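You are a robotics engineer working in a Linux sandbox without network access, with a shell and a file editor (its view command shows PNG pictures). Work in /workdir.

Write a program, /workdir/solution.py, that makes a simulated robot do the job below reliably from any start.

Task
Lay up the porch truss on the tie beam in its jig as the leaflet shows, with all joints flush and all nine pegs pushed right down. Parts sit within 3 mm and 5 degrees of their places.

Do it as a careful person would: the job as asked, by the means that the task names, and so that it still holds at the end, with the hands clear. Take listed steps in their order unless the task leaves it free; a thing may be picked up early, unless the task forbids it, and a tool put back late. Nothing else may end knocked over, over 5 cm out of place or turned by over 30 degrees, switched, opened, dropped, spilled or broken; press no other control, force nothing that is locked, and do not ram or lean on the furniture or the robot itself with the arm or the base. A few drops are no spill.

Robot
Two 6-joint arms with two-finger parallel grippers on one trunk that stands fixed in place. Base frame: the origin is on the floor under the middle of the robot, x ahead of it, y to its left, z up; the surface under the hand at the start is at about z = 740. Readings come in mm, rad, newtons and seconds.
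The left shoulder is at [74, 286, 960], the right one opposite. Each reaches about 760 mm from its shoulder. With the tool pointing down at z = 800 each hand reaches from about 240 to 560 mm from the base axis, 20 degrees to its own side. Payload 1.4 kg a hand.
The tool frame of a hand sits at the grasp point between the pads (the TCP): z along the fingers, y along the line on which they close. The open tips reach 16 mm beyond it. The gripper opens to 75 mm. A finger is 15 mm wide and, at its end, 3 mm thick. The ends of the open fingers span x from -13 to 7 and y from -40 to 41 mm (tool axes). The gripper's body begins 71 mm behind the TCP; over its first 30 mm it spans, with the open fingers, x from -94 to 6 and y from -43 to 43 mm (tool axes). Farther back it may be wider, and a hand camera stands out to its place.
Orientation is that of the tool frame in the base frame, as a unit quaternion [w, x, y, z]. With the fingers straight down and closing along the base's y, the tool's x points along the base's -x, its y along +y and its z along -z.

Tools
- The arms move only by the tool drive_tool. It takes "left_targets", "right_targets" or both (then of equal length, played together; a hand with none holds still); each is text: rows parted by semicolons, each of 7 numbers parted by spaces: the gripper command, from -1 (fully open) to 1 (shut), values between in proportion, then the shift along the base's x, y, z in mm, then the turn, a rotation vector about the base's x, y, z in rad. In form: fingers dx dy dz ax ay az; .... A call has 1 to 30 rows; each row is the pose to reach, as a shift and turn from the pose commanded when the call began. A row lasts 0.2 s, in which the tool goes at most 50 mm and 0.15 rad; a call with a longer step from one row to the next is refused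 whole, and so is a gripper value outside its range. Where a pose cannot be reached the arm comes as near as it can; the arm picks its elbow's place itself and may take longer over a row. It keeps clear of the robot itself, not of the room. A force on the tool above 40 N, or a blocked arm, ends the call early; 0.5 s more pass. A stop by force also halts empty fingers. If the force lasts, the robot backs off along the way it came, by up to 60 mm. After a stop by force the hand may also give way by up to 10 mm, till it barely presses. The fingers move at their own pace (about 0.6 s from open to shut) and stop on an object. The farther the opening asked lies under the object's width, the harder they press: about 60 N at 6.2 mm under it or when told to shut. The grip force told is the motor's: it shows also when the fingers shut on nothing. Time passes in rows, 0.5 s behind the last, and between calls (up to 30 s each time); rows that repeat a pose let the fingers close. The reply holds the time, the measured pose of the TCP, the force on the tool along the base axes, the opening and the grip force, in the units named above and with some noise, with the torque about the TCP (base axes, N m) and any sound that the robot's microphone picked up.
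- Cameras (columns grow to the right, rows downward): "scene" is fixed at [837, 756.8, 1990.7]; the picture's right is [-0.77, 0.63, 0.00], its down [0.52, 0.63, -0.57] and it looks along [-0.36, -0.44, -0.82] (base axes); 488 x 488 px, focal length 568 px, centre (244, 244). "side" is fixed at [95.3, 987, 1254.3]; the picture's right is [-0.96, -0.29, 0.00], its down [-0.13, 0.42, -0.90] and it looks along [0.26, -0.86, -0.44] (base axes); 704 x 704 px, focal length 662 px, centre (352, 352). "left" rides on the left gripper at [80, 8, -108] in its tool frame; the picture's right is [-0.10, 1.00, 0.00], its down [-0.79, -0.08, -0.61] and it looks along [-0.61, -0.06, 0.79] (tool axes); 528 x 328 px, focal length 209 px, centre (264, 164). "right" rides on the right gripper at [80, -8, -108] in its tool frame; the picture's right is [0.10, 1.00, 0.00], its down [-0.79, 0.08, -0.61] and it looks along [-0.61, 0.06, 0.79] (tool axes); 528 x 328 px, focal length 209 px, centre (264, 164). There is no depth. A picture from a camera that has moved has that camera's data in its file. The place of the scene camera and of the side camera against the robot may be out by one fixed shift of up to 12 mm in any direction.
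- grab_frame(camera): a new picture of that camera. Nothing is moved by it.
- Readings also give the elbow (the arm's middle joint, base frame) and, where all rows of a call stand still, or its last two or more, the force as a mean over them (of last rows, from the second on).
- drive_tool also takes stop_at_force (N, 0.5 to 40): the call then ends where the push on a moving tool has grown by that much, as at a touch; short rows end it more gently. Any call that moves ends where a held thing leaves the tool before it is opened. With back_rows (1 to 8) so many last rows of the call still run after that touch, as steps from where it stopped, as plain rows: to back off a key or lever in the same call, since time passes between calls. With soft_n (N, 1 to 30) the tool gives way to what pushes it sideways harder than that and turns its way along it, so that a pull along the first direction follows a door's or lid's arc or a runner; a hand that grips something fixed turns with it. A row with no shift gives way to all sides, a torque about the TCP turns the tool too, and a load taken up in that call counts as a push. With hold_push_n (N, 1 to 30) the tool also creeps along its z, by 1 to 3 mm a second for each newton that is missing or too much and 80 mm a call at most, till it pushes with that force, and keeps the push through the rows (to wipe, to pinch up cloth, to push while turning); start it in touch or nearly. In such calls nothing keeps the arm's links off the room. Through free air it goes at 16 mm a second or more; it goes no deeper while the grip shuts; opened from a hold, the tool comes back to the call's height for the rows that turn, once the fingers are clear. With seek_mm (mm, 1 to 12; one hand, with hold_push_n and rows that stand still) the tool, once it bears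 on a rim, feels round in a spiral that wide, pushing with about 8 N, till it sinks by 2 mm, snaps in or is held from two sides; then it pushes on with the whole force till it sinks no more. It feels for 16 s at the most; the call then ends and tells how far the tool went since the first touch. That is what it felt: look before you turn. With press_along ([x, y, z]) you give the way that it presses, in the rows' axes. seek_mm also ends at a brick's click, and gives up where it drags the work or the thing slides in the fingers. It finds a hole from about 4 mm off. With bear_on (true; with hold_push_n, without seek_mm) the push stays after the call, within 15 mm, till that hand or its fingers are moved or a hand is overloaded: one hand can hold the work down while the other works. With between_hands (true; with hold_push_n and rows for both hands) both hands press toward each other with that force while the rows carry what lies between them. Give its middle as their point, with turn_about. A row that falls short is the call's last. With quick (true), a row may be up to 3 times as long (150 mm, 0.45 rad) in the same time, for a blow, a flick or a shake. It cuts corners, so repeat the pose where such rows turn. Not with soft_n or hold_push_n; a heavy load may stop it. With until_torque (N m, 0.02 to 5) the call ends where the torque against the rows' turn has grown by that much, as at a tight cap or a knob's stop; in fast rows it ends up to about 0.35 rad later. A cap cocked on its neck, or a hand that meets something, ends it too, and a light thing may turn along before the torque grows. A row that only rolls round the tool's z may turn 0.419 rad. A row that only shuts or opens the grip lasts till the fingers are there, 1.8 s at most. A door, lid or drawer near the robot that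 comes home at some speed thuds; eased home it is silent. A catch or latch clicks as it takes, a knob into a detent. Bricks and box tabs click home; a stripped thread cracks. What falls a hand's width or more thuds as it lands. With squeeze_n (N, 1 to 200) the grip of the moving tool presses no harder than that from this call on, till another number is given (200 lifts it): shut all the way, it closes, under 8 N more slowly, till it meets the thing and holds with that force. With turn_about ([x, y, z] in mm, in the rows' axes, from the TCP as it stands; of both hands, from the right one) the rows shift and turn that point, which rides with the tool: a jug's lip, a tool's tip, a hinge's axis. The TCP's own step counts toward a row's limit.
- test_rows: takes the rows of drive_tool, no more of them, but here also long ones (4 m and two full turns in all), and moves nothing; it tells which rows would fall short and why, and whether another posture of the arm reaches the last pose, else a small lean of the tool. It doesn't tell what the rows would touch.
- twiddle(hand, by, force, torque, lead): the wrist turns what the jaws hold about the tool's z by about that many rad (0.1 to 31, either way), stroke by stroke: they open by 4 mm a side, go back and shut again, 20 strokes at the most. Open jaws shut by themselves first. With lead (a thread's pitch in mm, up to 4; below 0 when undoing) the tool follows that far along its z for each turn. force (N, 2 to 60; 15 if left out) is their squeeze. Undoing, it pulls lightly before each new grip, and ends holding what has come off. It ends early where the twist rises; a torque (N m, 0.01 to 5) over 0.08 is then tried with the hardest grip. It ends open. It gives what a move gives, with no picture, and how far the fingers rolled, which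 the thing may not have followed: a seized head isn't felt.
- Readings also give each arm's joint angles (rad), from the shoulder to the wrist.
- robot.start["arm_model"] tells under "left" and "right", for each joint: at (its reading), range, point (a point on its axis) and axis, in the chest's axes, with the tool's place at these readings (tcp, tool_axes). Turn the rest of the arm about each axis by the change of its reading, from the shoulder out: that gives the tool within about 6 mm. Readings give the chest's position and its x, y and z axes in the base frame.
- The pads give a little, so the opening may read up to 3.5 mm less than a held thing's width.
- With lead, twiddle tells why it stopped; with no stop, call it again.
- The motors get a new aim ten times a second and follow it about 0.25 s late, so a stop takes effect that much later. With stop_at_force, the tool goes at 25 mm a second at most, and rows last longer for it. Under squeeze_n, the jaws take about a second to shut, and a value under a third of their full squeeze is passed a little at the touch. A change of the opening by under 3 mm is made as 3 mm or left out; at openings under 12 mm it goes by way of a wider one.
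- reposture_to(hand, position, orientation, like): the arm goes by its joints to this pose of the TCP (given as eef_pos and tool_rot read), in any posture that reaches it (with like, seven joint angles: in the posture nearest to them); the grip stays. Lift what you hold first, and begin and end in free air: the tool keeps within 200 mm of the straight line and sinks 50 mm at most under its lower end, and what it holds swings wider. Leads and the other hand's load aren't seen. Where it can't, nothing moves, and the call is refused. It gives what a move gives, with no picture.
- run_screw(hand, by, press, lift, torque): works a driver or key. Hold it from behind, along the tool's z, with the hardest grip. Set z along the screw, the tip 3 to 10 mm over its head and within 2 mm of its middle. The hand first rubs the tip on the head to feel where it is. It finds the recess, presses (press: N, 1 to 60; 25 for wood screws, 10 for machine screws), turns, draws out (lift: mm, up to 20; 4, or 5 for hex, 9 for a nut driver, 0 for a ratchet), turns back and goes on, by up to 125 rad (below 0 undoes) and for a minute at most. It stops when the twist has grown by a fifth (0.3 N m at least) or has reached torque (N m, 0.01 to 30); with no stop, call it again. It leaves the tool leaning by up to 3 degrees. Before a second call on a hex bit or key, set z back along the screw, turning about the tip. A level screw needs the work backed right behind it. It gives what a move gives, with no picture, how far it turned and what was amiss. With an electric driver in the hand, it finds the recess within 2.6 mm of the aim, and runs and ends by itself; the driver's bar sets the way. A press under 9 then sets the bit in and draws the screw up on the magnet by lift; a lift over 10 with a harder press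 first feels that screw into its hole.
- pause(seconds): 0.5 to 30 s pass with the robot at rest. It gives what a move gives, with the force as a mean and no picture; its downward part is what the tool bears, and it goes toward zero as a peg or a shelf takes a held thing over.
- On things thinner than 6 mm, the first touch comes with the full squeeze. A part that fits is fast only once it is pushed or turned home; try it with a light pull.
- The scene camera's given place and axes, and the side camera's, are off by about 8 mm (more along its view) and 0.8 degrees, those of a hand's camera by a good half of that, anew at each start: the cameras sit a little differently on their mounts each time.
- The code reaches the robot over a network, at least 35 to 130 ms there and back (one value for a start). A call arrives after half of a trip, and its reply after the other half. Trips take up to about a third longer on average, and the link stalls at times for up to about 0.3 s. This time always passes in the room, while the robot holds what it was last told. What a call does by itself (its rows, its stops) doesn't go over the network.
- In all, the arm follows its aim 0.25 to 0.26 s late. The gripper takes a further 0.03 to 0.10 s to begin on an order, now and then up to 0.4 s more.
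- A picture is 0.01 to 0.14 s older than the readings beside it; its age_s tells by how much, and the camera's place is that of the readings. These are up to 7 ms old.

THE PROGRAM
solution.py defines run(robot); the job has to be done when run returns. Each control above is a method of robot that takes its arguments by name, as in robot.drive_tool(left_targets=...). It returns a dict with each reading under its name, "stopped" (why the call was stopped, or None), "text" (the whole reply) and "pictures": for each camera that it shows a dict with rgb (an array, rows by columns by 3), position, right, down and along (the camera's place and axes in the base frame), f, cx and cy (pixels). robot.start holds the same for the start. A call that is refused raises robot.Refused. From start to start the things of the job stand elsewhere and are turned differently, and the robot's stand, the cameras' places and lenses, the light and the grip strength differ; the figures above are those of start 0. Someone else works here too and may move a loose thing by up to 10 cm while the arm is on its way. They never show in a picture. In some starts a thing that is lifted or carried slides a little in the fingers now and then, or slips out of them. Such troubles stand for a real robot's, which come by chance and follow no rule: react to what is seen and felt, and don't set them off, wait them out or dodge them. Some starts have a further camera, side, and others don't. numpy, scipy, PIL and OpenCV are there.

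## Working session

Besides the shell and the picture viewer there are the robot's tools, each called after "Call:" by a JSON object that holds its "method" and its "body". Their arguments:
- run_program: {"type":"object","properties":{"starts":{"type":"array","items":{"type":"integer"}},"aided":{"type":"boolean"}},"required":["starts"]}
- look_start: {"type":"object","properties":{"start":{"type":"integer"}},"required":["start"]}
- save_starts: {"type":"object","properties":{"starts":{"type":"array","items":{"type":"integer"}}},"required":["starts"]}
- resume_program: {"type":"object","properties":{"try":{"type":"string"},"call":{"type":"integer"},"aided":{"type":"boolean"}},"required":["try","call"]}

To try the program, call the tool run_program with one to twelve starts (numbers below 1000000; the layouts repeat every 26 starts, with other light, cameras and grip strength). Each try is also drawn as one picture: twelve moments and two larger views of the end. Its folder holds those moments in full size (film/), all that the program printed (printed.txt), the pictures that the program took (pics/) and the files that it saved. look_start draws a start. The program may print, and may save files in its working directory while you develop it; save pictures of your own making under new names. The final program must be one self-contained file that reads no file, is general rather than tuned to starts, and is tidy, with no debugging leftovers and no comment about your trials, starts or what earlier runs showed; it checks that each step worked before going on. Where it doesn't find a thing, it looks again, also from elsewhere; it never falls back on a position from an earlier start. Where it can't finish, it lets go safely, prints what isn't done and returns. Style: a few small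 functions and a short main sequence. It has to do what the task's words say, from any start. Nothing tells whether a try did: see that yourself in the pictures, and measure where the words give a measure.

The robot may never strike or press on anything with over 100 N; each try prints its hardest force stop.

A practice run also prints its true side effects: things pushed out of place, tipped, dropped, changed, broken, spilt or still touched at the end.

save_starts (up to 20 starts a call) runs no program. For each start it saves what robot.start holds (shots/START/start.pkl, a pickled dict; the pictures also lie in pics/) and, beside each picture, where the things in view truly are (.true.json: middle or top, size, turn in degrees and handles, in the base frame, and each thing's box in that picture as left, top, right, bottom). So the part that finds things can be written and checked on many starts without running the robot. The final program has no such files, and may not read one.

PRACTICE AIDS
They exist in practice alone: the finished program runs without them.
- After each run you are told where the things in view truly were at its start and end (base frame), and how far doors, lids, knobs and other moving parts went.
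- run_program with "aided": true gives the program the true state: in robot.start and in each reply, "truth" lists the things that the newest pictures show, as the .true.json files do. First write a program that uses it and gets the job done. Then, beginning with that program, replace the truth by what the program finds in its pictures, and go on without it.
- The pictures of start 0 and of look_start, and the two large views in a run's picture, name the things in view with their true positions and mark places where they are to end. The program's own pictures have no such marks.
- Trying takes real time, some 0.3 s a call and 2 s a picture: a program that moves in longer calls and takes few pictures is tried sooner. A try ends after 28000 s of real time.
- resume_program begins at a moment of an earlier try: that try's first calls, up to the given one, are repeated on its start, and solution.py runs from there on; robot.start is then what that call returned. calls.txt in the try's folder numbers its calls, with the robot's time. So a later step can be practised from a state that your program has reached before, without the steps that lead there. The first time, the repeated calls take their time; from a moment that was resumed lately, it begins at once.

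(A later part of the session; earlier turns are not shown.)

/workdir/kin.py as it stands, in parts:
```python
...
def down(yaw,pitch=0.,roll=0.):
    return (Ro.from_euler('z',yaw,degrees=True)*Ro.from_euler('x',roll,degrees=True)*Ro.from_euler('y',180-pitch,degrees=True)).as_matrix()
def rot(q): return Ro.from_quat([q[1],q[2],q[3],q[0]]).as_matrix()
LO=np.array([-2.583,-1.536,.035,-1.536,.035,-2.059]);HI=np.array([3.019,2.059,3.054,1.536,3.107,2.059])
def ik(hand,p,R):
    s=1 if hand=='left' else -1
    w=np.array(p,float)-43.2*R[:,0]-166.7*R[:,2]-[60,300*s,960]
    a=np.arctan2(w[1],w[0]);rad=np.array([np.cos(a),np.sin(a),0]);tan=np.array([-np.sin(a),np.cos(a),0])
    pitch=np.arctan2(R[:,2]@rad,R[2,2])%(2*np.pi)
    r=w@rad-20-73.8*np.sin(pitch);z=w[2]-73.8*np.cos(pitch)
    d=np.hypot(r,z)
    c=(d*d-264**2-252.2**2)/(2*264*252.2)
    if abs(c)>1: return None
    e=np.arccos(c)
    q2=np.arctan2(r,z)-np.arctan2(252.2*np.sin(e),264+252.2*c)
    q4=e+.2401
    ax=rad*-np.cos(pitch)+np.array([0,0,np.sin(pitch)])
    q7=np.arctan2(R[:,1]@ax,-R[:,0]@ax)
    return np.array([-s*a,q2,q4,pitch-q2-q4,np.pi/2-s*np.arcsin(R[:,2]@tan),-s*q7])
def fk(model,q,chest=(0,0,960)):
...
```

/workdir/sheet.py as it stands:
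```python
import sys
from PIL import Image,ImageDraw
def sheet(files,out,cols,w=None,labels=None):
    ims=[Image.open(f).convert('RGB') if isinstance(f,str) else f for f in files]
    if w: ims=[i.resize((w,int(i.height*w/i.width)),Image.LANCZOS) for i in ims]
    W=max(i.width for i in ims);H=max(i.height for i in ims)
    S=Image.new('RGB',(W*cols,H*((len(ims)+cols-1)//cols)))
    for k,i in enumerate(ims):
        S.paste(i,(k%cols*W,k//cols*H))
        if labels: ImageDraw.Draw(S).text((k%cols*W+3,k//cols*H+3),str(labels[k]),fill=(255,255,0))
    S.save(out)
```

```bash
cd /workdir; python3 -c "
from kin import *
import pickle
np.set_printoptions(precision=3,suppress=True,linewidth=200)
for s in [0,1,2,5,26,27]:
  st=pickle.load(open(f'shots/{s}/start.pkl','rb'));r=st
  for h in ['left','right']:
    p=np.array(r[h+'_eef_pos']);R=rot(r[h+'_tool_rot']);q=np.array(r[h+'_joint angles'])
    P=r['pictures'][h];C=np.array([P['right'],P['down'],P['along']]).T
    print(s,h,ik(h,p,R)-q[[0,1,3,4,5,6]],R.T@(P['position']-p),(R.T@C[:,2]),R.T@C[:,0],P['f'])
"

```

```text
0 left [ 0.002 -0.002  0.001 -0.    -0.008 -0.001] [  80.515    7.154 -107.785] [-0.61 -0.06  0.79] [-0.098  0.995  0.   ] 208.6
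0 right [-0.003 -0.001  0.001  0.003 -0.018 -0.003] [  80.509   -7.697 -109.222] [-0.61   0.058  0.79 ] [0.096 0.995 0.001] 208.6
1 left [ 0.001 -0.002  0.001  0.002 -0.01   0.002] [  80.485    7.377 -107.785] [-0.61  -0.061  0.79 ] [-0.1    0.995 -0.   ] 208.6
1 right [-0.002 -0.001 -0.     0.001 -0.014 -0.002] [  80.277   -7.655 -109.184] [-0.609  0.06   0.791] [0.098 0.995 0.001] 208.6
2 left [ 0.002  0.    -0.001  0.003  0.01   0.001] [  80.747    7.33  -107.786] [-0.609 -0.06   0.791] [-0.098  0.995 -0.   ] 208.6
2 right [-0.    -0.004  0.001  0.001  0.004 -0.   ] [  80.448   -7.699 -109.316] [-0.609  0.06   0.791] [ 0.096  0.995 -0.002] 208.6
5 left [ 0.002 -0.002  0.001  0.002  0.011  0.001] [  80.463    7.372 -107.687] [-0.611 -0.06   0.79 ] [-0.097  0.995  0.   ] 208.6
5 right [-0.003 -0.002  0.001  0.001 -0.017 -0.003] [  80.49    -7.696 -109.182] [-0.61   0.059  0.79 ] [0.098 0.995 0.001] 208.6
26 left [ 0.001  0.     0.     0.001 -0.007  0.   ] [  81.805    7.607 -107.193] [-0.609 -0.06   0.791] [-0.098  0.995 -0.   ] 208.6
26 right [-0.003 -0.002 -0.     0.003 -0.018 -0.003] [  80.41    -7.596 -109.223] [-0.609  0.059  0.791] [0.097 0.995 0.001] 208.6
27 left [ 0.002 -0.002  0.003  0.    -0.009  0.001] [  80.115    7.257 -107.882] [-0.61  -0.057  0.791] [-0.095  0.996 -0.002] 208.6
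27 right [-0.005 -0.001  0.001  0.001 -0.014 -0.002] [  80.276   -7.654 -108.984] [-0.609  0.061  0.791] [0.099 0.995 0.   ] 208.6
```

```bash
cd /workdir; sed -i 's/np.pi\/2-s\*np.arcsin/np.pi\/2+s*np.arcsin/' kin.py; cat > exp_head.py <<'E'
import pickle, time
LOG=[]
def ok(h,p,R):
    q=ik(h,p,R)
    return q is not None and (q>LO+.03).all() and (q<HI-.03).all() and q[2]>.45
class Arm:
    def __init__(s,robot,h):
        s.r=robot;s.h=h;s.p=np.array(robot.start[h+'_eef_pos']);s.R=rot(robot.start[h+'_tool_rot']);s.g=-1;s.last=robot.start
    def go(s,p,R,g=None,step=35,hold=1,**kw):
        if not ok(s.h,p,R): print('UNREACH',np.round(p),ik(s.h,p,R));return None
        if g is not None: s.g=g
        d=np.array(p,float)-s.p;w=Ro.from_matrix(R@s.R.T).as_rotvec()
        n=int(max(1,np.ceil(np.linalg.norm(d)/step),np.ceil(np.linalg.norm(w)/.13)))
        rows=';'.join(' '.join('%.4f'%v for v in [s.g,*(d*k/n),*(w*k/n)]) for k in list(range(1,n+1))+[n]*hold)
        r=s.r.drive_tool(**{s.h+'_targets':rows},**kw)
        s.p=np.array(p,float);s.R=R;s.last=r
        e=np.array(r[s.h+'_eef_pos'])-s.p
        if 'out of reach' in r['text'] or r['stopped']:
            print(r['text']);s.p=np.array(r[s.h+'_eef_pos']);s.R=rot(r[s.h+'_tool_rot'])
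        print(s.h,np.round(p),'err',e.round(1),np.degrees(Ro.from_matrix(rot(r[s.h+'_tool_rot'])@R.T).as_rotvec()).round(1),'F',r[s.h+'_ft_force'],r['stopped'],r[s.h+'_width'])
        return r
    def look(s,tag,cam=None):
        r=s.r.grab_frame(camera=cam or s.h)
        LOG.append(dict(tag=tag,hand=s.h,pic=r['pictures'][cam or s.h],read={k:v for k,v in s.last.items() if k not in('pictures','text')},cmd=(s.p,s.R),truth=r.get('truth')))
        return r
    def view(s,tag,t,yaw,pitch,dist,alpha=15,roll=0):
        R=down(yaw,pitch,roll);a=np.radians(alpha)
        p=np.array(t)-R@(np.array([-np.sin(a),0,np.cos(a)])*dist+[80,0,-108])
        if p[2]<815: print('low',tag,p);return
        if s.go(p,R) is not None: s.look(tag)
E
cat kin.py exp_head.py > solution.py; cat >> solution.py <<'E'
def run(robot):
    L=Arm(robot,'left');R=Arm(robot,'right')
    T=robot.start['truth']
    g=lambda n:sorted([t for t in T if n in t['name']],key=lambda t:-t['centre'][1])
    at=lambda t,u,v=0:np.array(t['centre'])+[u*np.cos(np.radians(t['yaw']))-v*np.sin(np.radians(t['yaw'])),u*np.sin(np.radians(t['yaw']))+v*np.cos(np.radians(t['yaw'])),15]
    rl,rr=g('rafter');post=g('post')[0]
    x0=rr['centre'][0]-170;y0=rr['centre'][1]+205
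    L.go([300,60,930],down(0))
    for y in [80,0,-80]:
        for z in [800,900]:
            L.view('leaf',[x0+400+(z-800)*.6,y0+y+40,z],-20,45,240)
    L.go([380,100,930],down(0))
    for y,yaw in [(230,0),(230,-45),(200,-90),(115,0),(0,0),(0,-45),(0,-90)]:
        L.view('tie',[x0,y0+y,776],yaw,-10,170)
    L.view('tie',[x0,y0+100,776],0,-10,260)
    L.view('apex',[x0+200,y0,776],-30,10,200)
    for u in [130,0,-130]:
        for yaw,pitch in [(45,-10),(-45,-10),(-45,15),(45,15)]:
            L.view('rl',at(rl,u),yaw,pitch,170)
    for c in g('cleat'):
        for yaw,pitch in [(0,-10),(45,0),(-45,10),(-90,10)]:
            L.view('cleat',at(c,0),yaw,pitch,165,alpha=20)
    for u in [110,0,-110]:
        for yaw,pitch in [(60,-10),(60,15),(-30,-10),(-100,10)]:
            L.view('post',at(post,u),post['yaw']+30+yaw,pitch,170)
    L.view('post',at(post,0),post['yaw']+90,-10,240)
    L.go([300,450,930],down(30))
    for c in g('strut'):
        for yaw,pitch in [(0,-10),(-70,-10),(-70,15),(50,15)]:
            R.view('strut',at(c,0),yaw,pitch,170)
    pc=np.mean([t['centre'] for t in g('peg')],0)
    for yaw,pitch in [(0,0),(-45,10),(45,10)]:
        R.view('pegs',pc+[0,0,15],yaw,pitch,190)
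    for u in [130,0,-130]:
        for yaw,pitch in [(-45,-10),(45,-10),(45,15),(-45,15)]:
            R.view('rr',at(rr,u),yaw,pitch,170)
    for y,yaw in [(-230,0),(-230,45),(-200,90),(-115,0),(0,0),(0,45),(0,90)]:
        R.view('tie',[x0,y0+y,776],yaw,-10,170)
    R.view('tie',[x0,y0-100,776],0,-10,260)
    pickle.dump(LOG,open('log.pkl','wb'))
E
```

```text
(no output)
```

Call:
{"method": "run_program", "body": {"starts": [10,1], "aided": true}}

```text
start 10: the program ran to its end; ended at 117 s after 81 calls; force stops 0; side effects: none; picture: runs/005_start10/film.png
truly, at the start (base frame, mm): wide king post middle [448.0, 497.0, 755.0], turned 15.0 degrees; long rafter middle [516.0, 194.0, 755.0], turned 135.0 degrees; long rafter middle [516.0, -215.0, 755.0], turned -135.0 degrees; red strut middle [454.0, -526.0, 755.0], turned -116.0 degrees; red strut middle [601.0, -493.0, 755.0], turned -7.0 degrees; dovetailed cleat middle [429.0, 344.0, 755.0], turned -66.0 degrees; dovetailed cleat middle [639.0, 226.0, 755.0], turned -62.0 degrees; short peg middle [552.0, -287.0, 775.0], turned -113.0 degrees; short peg middle [539.0, -320.0, 775.0], turned -113.0 degrees; short peg middle [525.0, -354.0, 775.0], turned -113.0 degrees; short peg middle [586.0, -301.0, 775.0], turned -113.0 degrees; short peg middle [572.0, -334.0, 775.0], turned -113.0 degrees; short peg middle [558.0, -368.0, 775.0], turned -113.0 degrees; short peg middle [619.0, -315.0, 775.0], turned -113.0 degrees; short peg middle [605.0, -348.0, 775.0], turned -113.0 degrees; short peg middle [591.0, -381.0, 775.0], turned -113.0 degrees
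truly, at the end (base frame, mm): wide king post middle [448.0, 497.0, 755.0], turned 15.0 degrees; long rafter middle [516.0, 194.0, 755.0], turned 135.0 degrees; long rafter middle [516.0, -215.0, 755.0], turned -135.0 degrees; red strut middle [454.0, -526.0, 755.0], turned -116.0 degrees; red strut middle [601.0, -493.0, 755.0], turned -7.0 degrees; dovetailed cleat middle [429.0, 344.0, 755.0], turned -66.0 degrees; dovetailed cleat middle [639.0, 226.0, 755.0], turned -62.0 degrees; short peg middle [552.0, -287.0, 775.0], turned -113.0 degrees; short peg middle [539.0, -320.0, 775.0], turned -113.0 degrees; short peg middle [525.0, -354.0, 775.0], turned -113.0 degrees; short peg middle [586.0, -301.0, 775.0], turned -113.0 degrees; short peg middle [572.0, -334.0, 775.0], turned -113.0 degrees; short peg middle [558.0, -368.0, 775.0], turned -113.0 degrees; short peg middle [619.0, -315.0, 775.0], turned -113.0 degrees; short peg middle [605.0, -348.0, 775.0], turned -113.0 degrees; short peg middle [591.0, -381.0, 775.0], turned -113.0 degrees
r [-0.5  1.8  1.7] [ 0.5  0.  -0.2] F [-5.5, -2.1, 0.9] None 75.0
left [330. 512. 819.] err [-2.1  0.2 -0.8] [-0.6 -0.  -0.3] F [0.5, 0.0, -1.6] None 75.0
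left [337. 488. 834.] err [-2.3 -0.7 -0.1] [-0.8  0.1 -0.2] F [1.6, 0.9, -0.6] None 75.0
left [385. 480. 819.] err [0.3 2.4 0.7] [0.2 0.2 0.2] F [-5.8, -1.7, 0.9] None 75.0
left [356. 447. 832.] err [-1.4  0.7  2.3] [0.3 0.6 0.2] F [3.9, 1.2, -0.2] None 75.0
left [438. 535. 889.] err [-2.2  0.2 -0.7] [-0.3 -0.1 -0.4] F [-3.6, -2.4, -2.1] None 75.0
left [300 450 930] err [-0.6 -2.6 -0.5] [-0.6  0.5  0.3] F [2.2, 2.0, -0.1] None 75.0
UNREACH [ 646. -493.  819.] None
UNREACH [ 616. -535.  819.] None
UNREACH [ 608. -512.  834.] None
UNREACH [ 614. -478.  834.] None
UNREACH [ 499. -526.  819.] None
UNREACH [ 469. -568.  819.] None
right [ 461. -545.  834.] err [-0.6  2.3 -1. ] [0.2 0.2 0.4] F [-5.3, 2.9, 1.1] None 75.0
right [ 467. -511.  834.] err [ 0.3 -0.3  1.2] [-0.1 -0.2 -0.5] F [0.6, -1.6, 1.2] None 75.0
UNREACH [ 603. -334.  866.] None
UNREACH [ 584. -346.  870.] None
UNREACH [ 584. -322.  870.] None
right [ 456. -339.  819.] err [ 0.8 -1.   0.7] [-0.3 -0.1  0.5] F [-7.1, 0.5, -0.8] None 75.0
right [ 456. -275.  819.] err [-0.8  1.3 -0.2] [ 0.2  0.1 -0.2] F [-3.7, -0.3, -0.8] None 75.0
right [ 438. -293.  834.] err [-0.6 -1.4 -0.7] [-0.3  0.5 -0.2] F [4.4, -0.2, -0.4] None 75.0
right [ 438. -321.  834.] err [0.9 0.7 0.4] [ 0.4 -0.2  0.4] F [-2.9, 0.9, 0.3] None 75.0
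UNREACH [ 548. -247.  819.] None
UNREACH [ 548. -183.  819.] None
right [ 530. -201.  834.] err [0.2 0.8 1.2] [-0.1 -0.2 -0.3] F [-7.5, -1.2, -0.3] None 75.0
right [ 530. -229.  834.] err [1.2 1.6 0.7] [ 0.  -0.   0.6] F [-5.0, -0.2, 0.4] None 75.0
UNREACH [ 640. -155.  819.] None
UNREACH [640. -91. 819.] None
UNREACH [ 622. -109.  834.] None
UNREACH [ 622. -137.  834.] None
right [ 391. -240.  825.] err [-0.6 -1.1 -1.8] [-0.1 -0.1 -0.3] F [5.0, 0.6, -0.6] None 75.0
right [ 378. -208.  825.] err [-1.4 -0.2 -0.6] [ 0.2  0.1 -0.3] F [-3.4, -1.1, -0.3] None 75.0
right [ 346. -165.  825.] err [-0.6  0.3 -2.1] [ 0.1  0.1 -0.3] F [3.3, 2.1, -0.6] None 75.0
right [ 391. -125.  825.] err [ 0.3 -0.4  1.2] [-0.2 -0.2  0.6] F [-7.3, -2.3, 1.3] None 75.0
right [391. -10. 825.] err [-0.4 -0.3  3.1] [-0.1 -0.2  0.5] F [-9.0, -6.5, 0.6] None 75.0
UNREACH [378.  22. 825.] None
right [346.  35. 825.] err [-1.3 -0.3 -1.1] [ 0.   0.6 -0.2] F [5.8, 9.0, -0.6] None 75.0
right [ 383. -110.  915.] err [ 0.  -1.1 -1.1] [-0.4  0.1  0.5] F [6.4, 2.5, 0.2] None 75.0

start 1: the program ran to its end; ended at 155 s after 111 calls; force stops 0; side effects: none; picture: runs/005_start1/film.png
truly, at the start (base frame, mm): wide king post middle [416.0, 464.0, 755.0], turned -30.0 degrees; long rafter middle [466.0, 144.0, 755.0], turned 135.0 degrees; long rafter middle [466.0, -265.0, 755.0], turned -135.0 degrees; red strut middle [322.0, -472.0, 755.0], turned 15.0 degrees; red strut middle [288.0, -570.0, 755.0], turned -171.0 degrees; dovetailed cleat middle [434.0, 254.0, 755.0], turned -59.0 degrees; dovetailed cleat middle [565.0, 238.0, 755.0], turned -122.0 degrees; short peg middle [524.0, -360.0, 775.0], turned -84.0 degrees; short peg middle [528.0, -396.0, 775.0], turned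 -84.0 degrees; short peg middle [531.0, -432.0, 775.0], turned -84.0 degrees; short peg middle [560.0, -357.0, 775.0], turned -84.0 degrees; short peg middle [563.0, -393.0, 775.0], turned -84.0 degrees; short peg middle [567.0, -428.0, 775.0], turned -84.0 degrees; short peg middle [596.0, -353.0, 775.0], turned -84.0 degrees; short peg middle [599.0, -389.0, 775.0], turned -84.0 degrees; short peg middle [603.0, -425.0, 775.0], turned -84.0 degrees
truly, at the end (base frame, mm): wide king post middle [416.0, 464.0, 755.0], turned -30.0 degrees; long rafter middle [466.0, 144.0, 755.0], turned 135.0 degrees; long rafter middle [466.0, -265.0, 755.0], turned -135.0 degrees; red strut middle [322.0, -472.0, 755.0], turned 15.0 degrees; red strut middle [288.0, -570.0, 755.0], turned -171.0 degrees; dovetailed cleat middle [434.0, 254.0, 755.0], turned -59.0 degrees; dovetailed cleat middle [565.0, 238.0, 755.0], turned -122.0 degrees; short peg middle [524.0, -360.0, 775.0], turned -84.0 degrees; short peg middle [528.0, -396.0, 775.0], turned -84.0 degrees; short peg middle [531.0, -432.0, 775.0], turned -84.0 degrees; short peg middle [560.0, -357.0, 775.0], turned -84.0 degrees; short peg middle [563.0, -393.0, 775.0], turned -84.0 degrees; short peg middle [567.0, -428.0, 775.0], turned -84.0 degrees; short peg middle [596.0, -353.0, 775.0], turned -84.0 degrees; short peg middle [599.0, -389.0, 775.0], turned -84.0 degrees; short peg middle [603.0, -425.0, 775.0], turned -84.0 degrees
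2] F [-5.4, 3.2, 1.0] None 75.0
right [ 337. -514.  819.] err [-1.5  0.3 -0.1] [0.4 0.5 0.6] F [3.2, -3.5, -1.4] None 75.0
right [ 329. -491.  834.] err [-0.2  0.7 -0.5] [0.6 0.1 0.2] F [2.6, -2.4, 0.0] None 75.0
right [ 335. -457.  834.] err [ 0.4 -1.4  0.7] [-0.2 -0.  -0.4] F [2.4, -2.3, 0.3] None 75.0
right [ 333. -570.  819.] err [1.8 0.1 0.3] [ 0.  -0.4  0.5] F [-4.6, 2.8, 0.3] None 75.0
right [ 303. -612.  819.] err [-1.3  0.6 -1.5] [-0.1  0.7  0.5] F [0.9, 0.3, 1.2] None 75.0
right [ 295. -589.  834.] err [-1.3 -0.2 -0.4] [0.5 0.2 0.2] F [3.3, -5.0, -1.0] None 75.0
right [ 301. -555.  834.] err [ 0.2  0.4 -0. ] [-0.1  0.2 -0.3] F [-4.2, 3.3, 0.7] None 75.0
UNREACH [ 594. -393.  866.] None
UNREACH [ 576. -405.  870.] None
UNREACH [ 576. -380.  870.] None
right [ 406. -389.  819.] err [ 0.7  0.4 -0.4] [-0.2 -0.1  0.2] F [-5.1, 1.1, 0.7] None 75.0
right [ 406. -325.  819.] err [-1.5  0.4 -0.8] [ 0.2  0.2 -0.3] F [5.5, 0.4, -1.8] None 75.0
right [ 388. -343.  834.] err [-1.8 -0.4 -0.1] [-0.2  0.1 -0.5] F [3.2, -0.5, -0.8] None 75.0
right [ 388. -371.  834.] err [1.1 1.1 0.9] [ 0.3 -0.3  0.5] F [-1.7, 0.9, 0.4] None 75.0
right [ 498. -297.  819.] err [ 0.8 -1.7 -0.7] [-0.3 -0.4  0.3] F [-3.8, -0.4, 0.2] None 75.0
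right [ 498. -233.  819.] err [-2.2  0.3 -1.3] [-0.1  0.4 -0.5] F [8.0, 2.1, -0.9] None 75.0
right [ 480. -251.  834.] err [-1.7 -0.5 -1.5] [-0.5  0.4 -0.2] F [4.8, 0.7, -0.5] None 75.0
right [ 480. -279.  834.] err [0.4 0.8 0.2] [ 0.3 -0.   0.6] F [-4.6, -1.0, 0.5] None 75.0
UNREACH [ 590. -205.  819.] None
UNREACH [ 590. -141.  819.] None
right [ 572. -159.  834.] err [ 1.3 -0.2  0.8] [-0.2 -0.5 -0.2] F [0.8, -0.1, 0.1] None 75.0
right [ 572. -187.  834.] err [-1.  -0.4 -1.3] [-0.   0.3  0.2] F [9.6, 2.9, -0.2] None 75.0
right [ 341. -290.  825.] err [-0.4  1.5  0.9] [-0.2  0.4 -0.2] F [3.6, 0.5, -1.6] None 75.0
right [ 328. -258.  825.] err [-0.9  0.8 -0.5] [-0.1  0.  -0.2] F [3.6, 0.4, -1.1] None 75.0
right [ 296. -215.  825.] err [-1.3  0.2 -0.4] [ 0.   0.4 -0.3] F [2.5, 2.1, -0.1] None 75.0
right [ 341. -175.  825.] err [ 0.3 -0.8  0.5] [-0.2 -0.2  0.6] F [-3.7, -1.9, 0.5] None 75.0
right [341. -60. 825.] err [ 2.1 -0.6 -0.1] [ 0.  -0.5  0.6] F [-4.4, -3.1, 0.3] None 75.0
right [328. -28. 825.] err [0.4 0.5 0.9] [ 0.4 -0.  -0.4] F [-4.3, -4.1, -0.4] None 75.0
right [296. -15. 825.] err [-1.2 -0.7 -0.7] [-0.1  0.3 -0.4] F [2.0, 3.3, -1.0] None 75.0
right [ 333. -160.  915.] err [ 1.5 -1.1 -1.6] [-0.2 -0.2  0.5] F [4.4, 1.3, -0.4] None 75.0
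```

```bash
cd /workdir; cat > show.py <<'E'
import pickle,sys
from sheet import *
def show(run,tags,out,cols=3,w=660,idx=None):
    L=pickle.load(open(f'runs/{run}/log.pkl','rb'))
    I=[i for i,e in enumerate(L) if e['tag'] in tags] if idx is None else idx
    sheet([Image.fromarray(L[i]['pic']['rgb']).rotate(180) for i in I],out,cols,w=w,labels=[f"{i} {L[i]['tag']}" for i in I])
E
python3 -c "
from show import *
for r in ['005_start1','005_start10']:
  L=pickle.load(open(f'runs/{r}/log.pkl','rb'));print([(i,e['tag']) for i,e in enumerate(L)])
show('005_start1',['leaf'],'v/a.png',2,w=1000)
"
```

```text
[(0, 'leaf'), (1, 'leaf'), (2, 'tie'), (3, 'tie'), (4, 'tie'), (5, 'tie'), (6, 'tie'), (7, 'tie'), (8, 'rl'), (9, 'rl'), (10, 'rl'), (11, 'rl'), (12, 'rl'), (13, 'rl'), (14, 'rl'), (15, 'cleat'), (16, 'cleat'), (17, 'cleat'), (18, 'cleat'), (19, 'cleat'), (20, 'post'), (21, 'post'), (22, 'post'), (23, 'post'), (24, 'post'), (25, 'post'), (26, 'post'), (27, 'post'), (28, 'strut'), (29, 'strut'), (30, 'strut'), (31, 'strut'), (32, 'strut'), (33, 'strut'), (34, 'strut'), (35, 'strut'), (36, 'rr'), (37, 'rr'), (38, 'rr'), (39, 'rr'), (40, 'rr'), (41, 'rr'), (42, 'rr'), (43, 'rr'), (44, 'rr'), (45, 'rr'), (46, 'tie'), (47, 'tie'), (48, 'tie'), (49, 'tie'), (50, 'tie'), (51, 'tie'), (52, 'tie'), (53, 'tie')]
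[(0, 'leaf'), (1, 'tie'), (2, 'tie'), (3, 'tie'), (4, 'tie'), (5, 'tie'), (6, 'tie'), (7, 'rl'), (8, 'rl'), (9, 'rl'), (10, 'rl'), (11, 'rl'), (12, 'rl'), (13, 'cleat'), (14, 'cleat'), (15, 'cleat'), (16, 'post'), (17, 'post'), (18, 'post'), (19, 'post'), (20, 'post'), (21, 'post'), (22, 'post'), (23, 'post'), (24, 'strut'), (25, 'strut'), (26, 'rr'), (27, 'rr'), (28, 'rr'), (29, 'rr'), (30, 'rr'), (31, 'rr'), (32, 'tie'), (33, 'tie'), (34, 'tie'), (35, 'tie'), (36, 'tie'), (37, 'tie'), (38, 'tie')]
```

View /workdir/v/a.png

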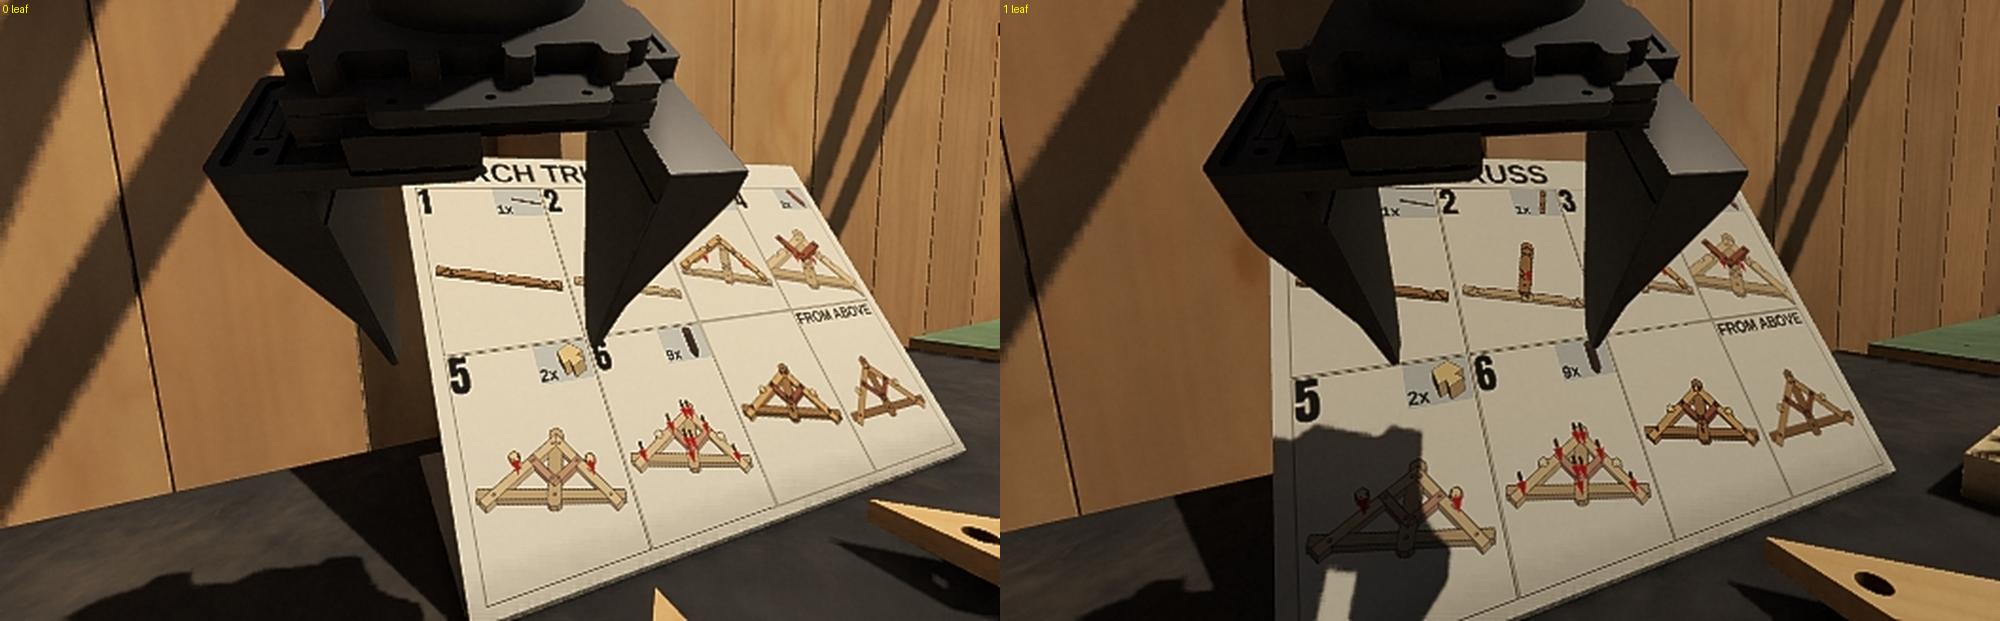

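```bash
cd /workdir; python3 -c "
from show import *
show('005_start1',[],'v/a.png',3,w=660,idx=[20,21,22,23,24,25,26,27,15,16,17,18])
show('005_start1',[],'v/b.png',3,w=660,idx=[28,29,30,34,36,37,38,40,41,43,44,45])
"
```

```text
(no output)
```

View /workdir/v/a.png

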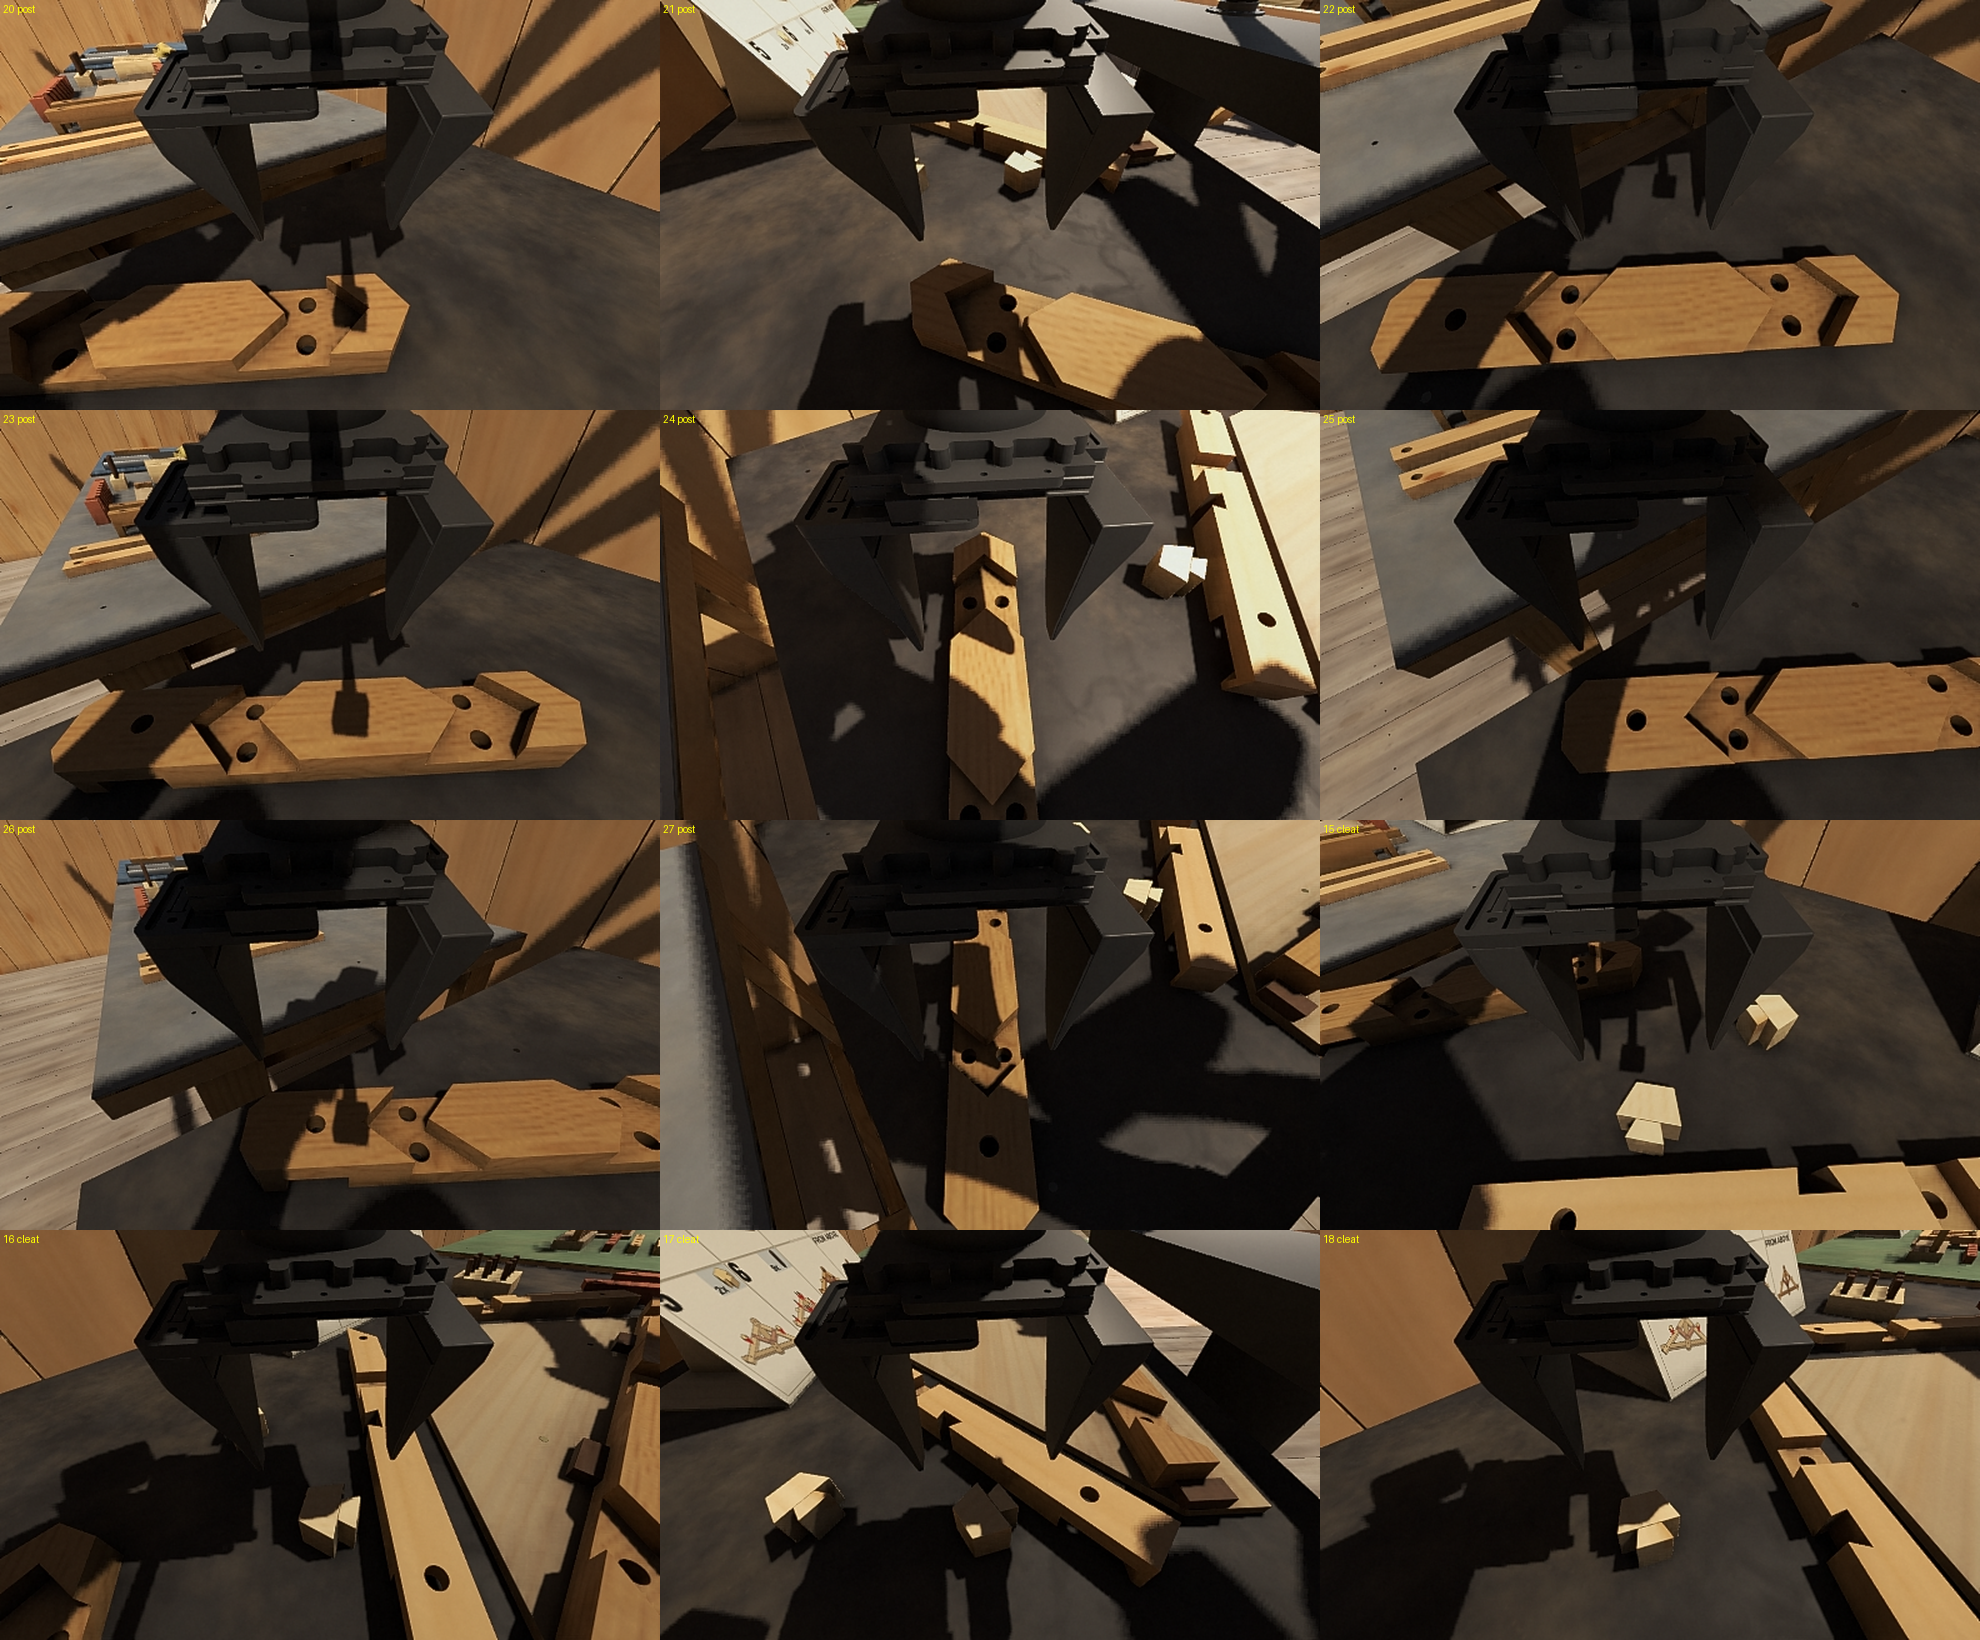

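View /workdir/v/b.png

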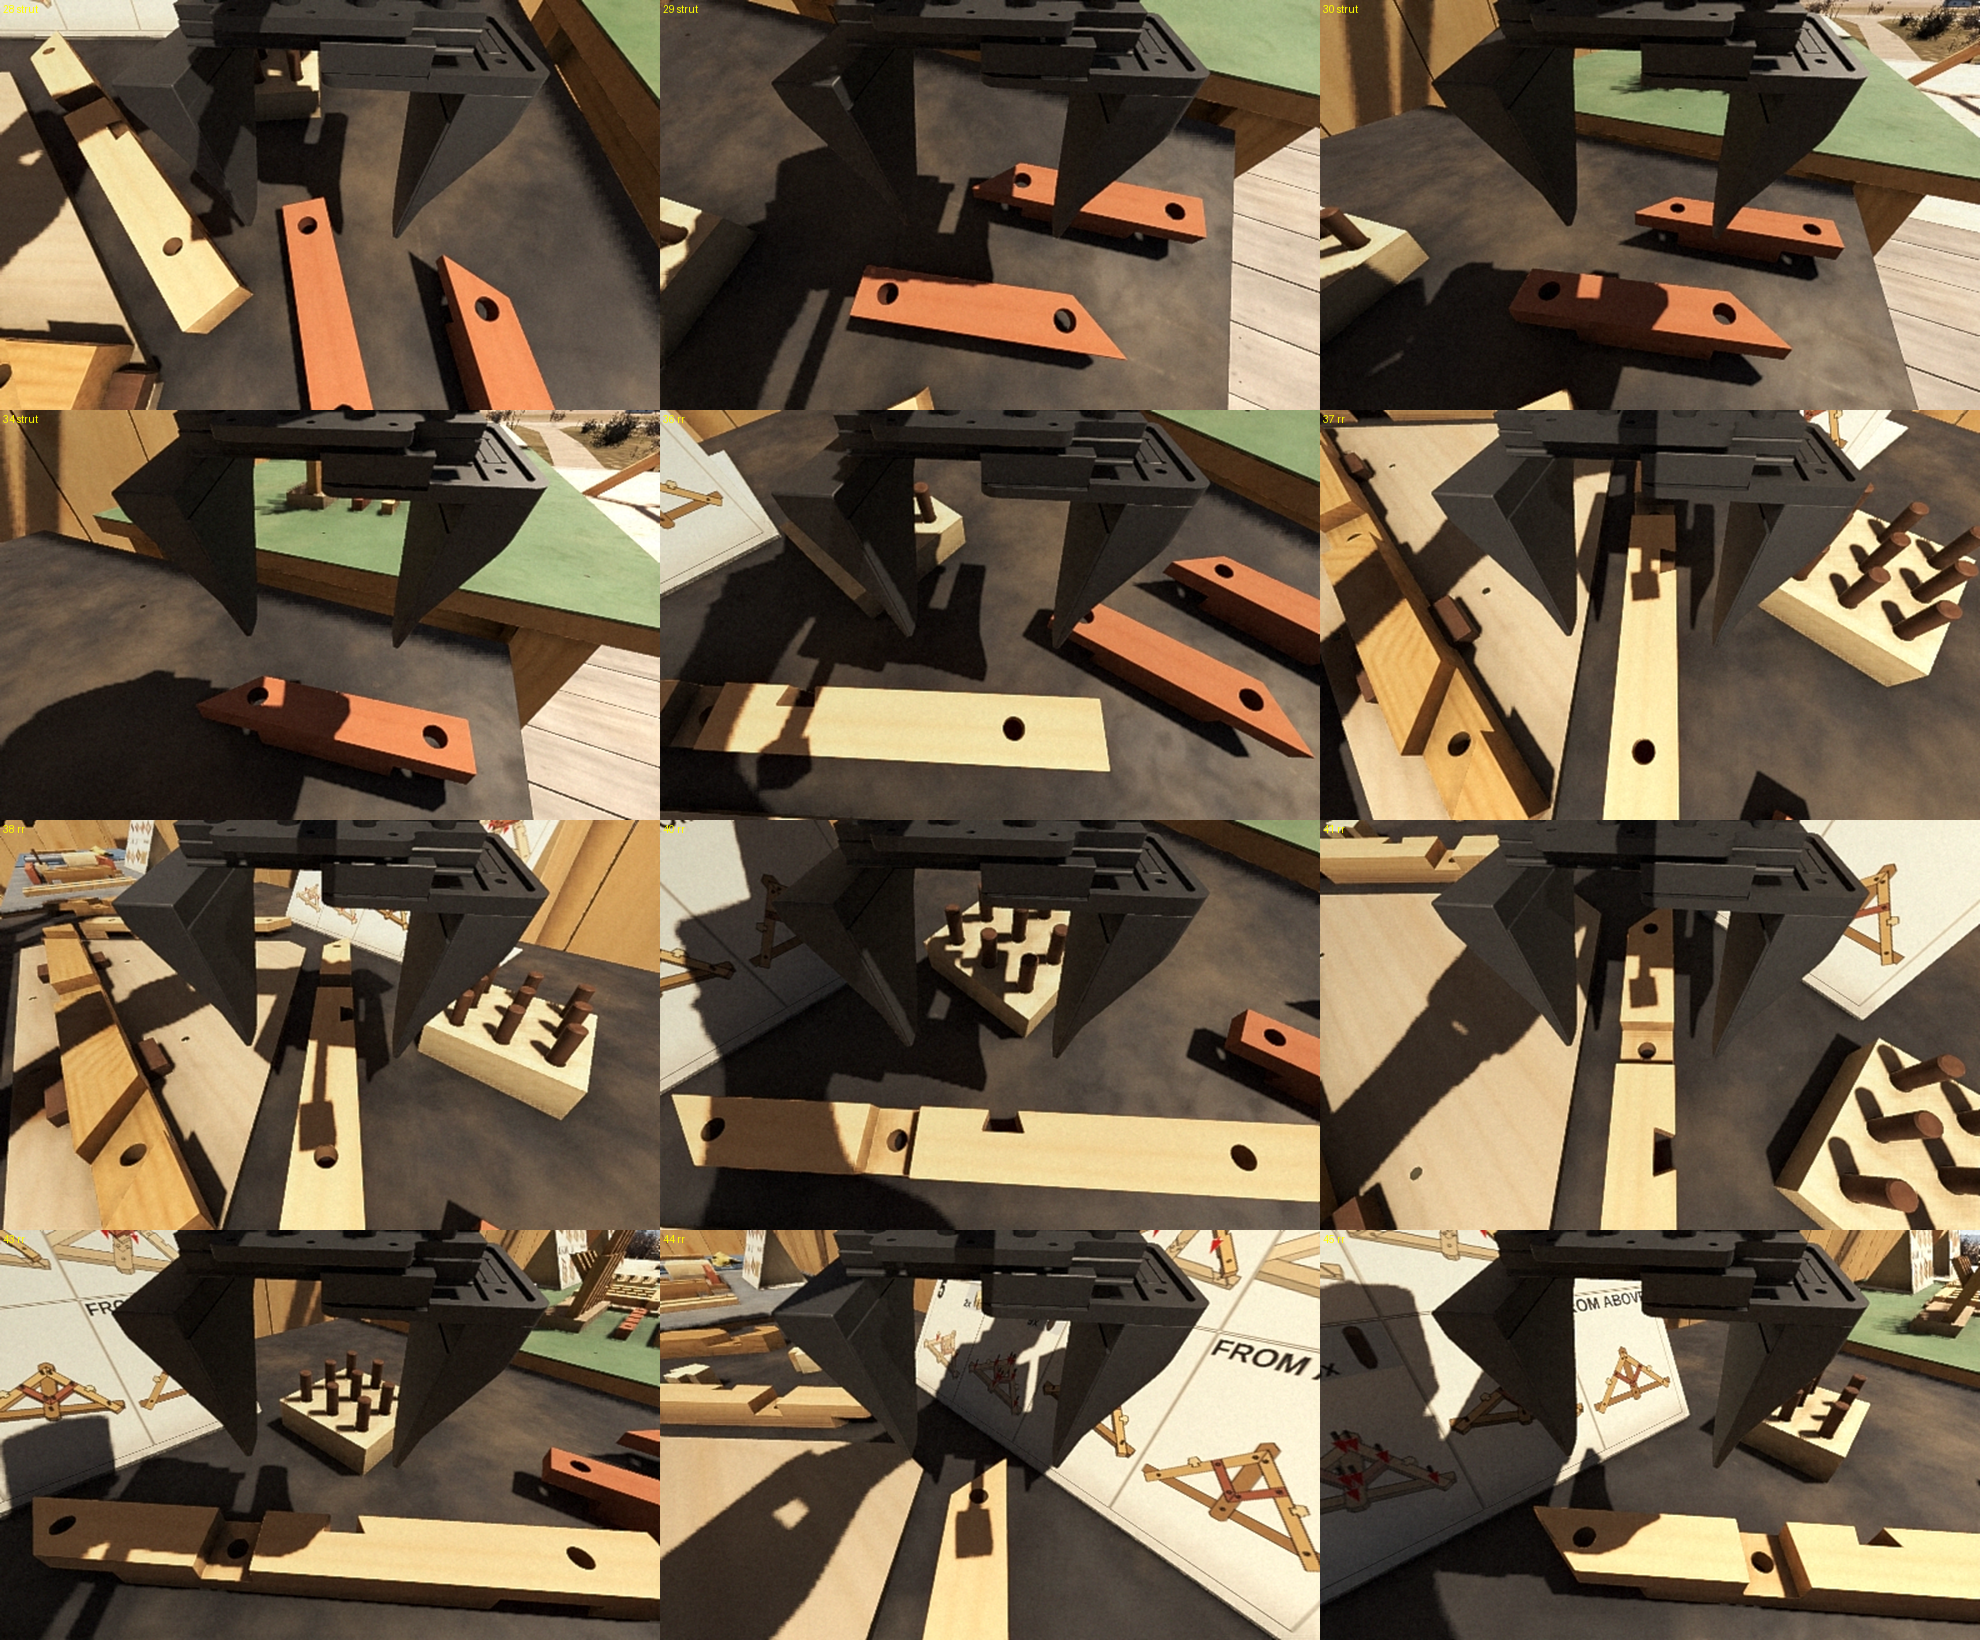

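```bash
cd /workdir; cat > rect.py <<'E'
import numpy as np,cv2,pickle
from PIL import Image
def camR(P): 
    M=np.array([P['right'],P['down'],P['along']]);u,_,v=np.linalg.svd(M);return u@v
def proj(P,X):
    c=(X-P['position'])@camR(P).T
    return np.stack([P['cx']+P['f']*c[...,0]/c[...,2],P['cy']+P['f']*c[...,1]/c[...,2]],-1)
def rect(P,o,yaw,z,xr,yr,s=4,grid=20,gamma=.6):
    u,v=np.meshgrid(np.arange(xr[0],xr[1],1/s),np.arange(yr[1],yr[0],-1/s))
    c,n=np.cos(np.radians(yaw)),np.sin(np.radians(yaw))
    X=np.stack([o[0]+c*u-n*v,o[1]+n*u+c*v,z+0*u],-1)
    q=(proj(P,X)-.5).astype('f')
    im=cv2.remap(P['rgb'],q[...,0],q[...,1],cv2.INTER_CUBIC)
    im=(255*(im/255)**gamma).astype('u1')
    if grid:
      for x in range(int(np.ceil(xr[0]/grid))*grid,int(xr[1]),grid):
        k=int((x-xr[0])*s);im[::3,k]=(0,255,255);cv2.putText(im,str(x),(k+2,10),0,.35,(0,255,0))
      for y in range(int(np.ceil(yr[0]/grid))*grid+grid*0,int(yr[1]),grid):
        k=min(int((yr[1]-y)*s),im.shape[0]-1);im[k,::3]=(0,255,255);cv2.putText(im,str(y),(0,k-2),0,.35,(0,255,0))
    return Image.fromarray(im)
E
python3 -c "
from rect import *
from sheet import *
L=pickle.load(open('runs/005_start1/log.pkl','rb'))
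P=lambda i:L[i]['pic']
ims=[rect(P(22),(416,464),-30,770,(-210,210),(-50,50)),rect(P(40),(466,-265),-135,770,(-220,200),(-50,50)),rect(P(36),(466,-265),-135,770,(-200,220),(-50,50)),rect(P(29),(322,-472),15,770,(-210,210),(-50,50))]
sheet(ims,'v/a.png',1)
ims=[rect(P(i),(296,-60),90,776,(-320,320),(-70,70),s=3) for i in (7,53,49,50)]
sheet(ims,'v/b.png',1)
"
```

```text
(no output)
```

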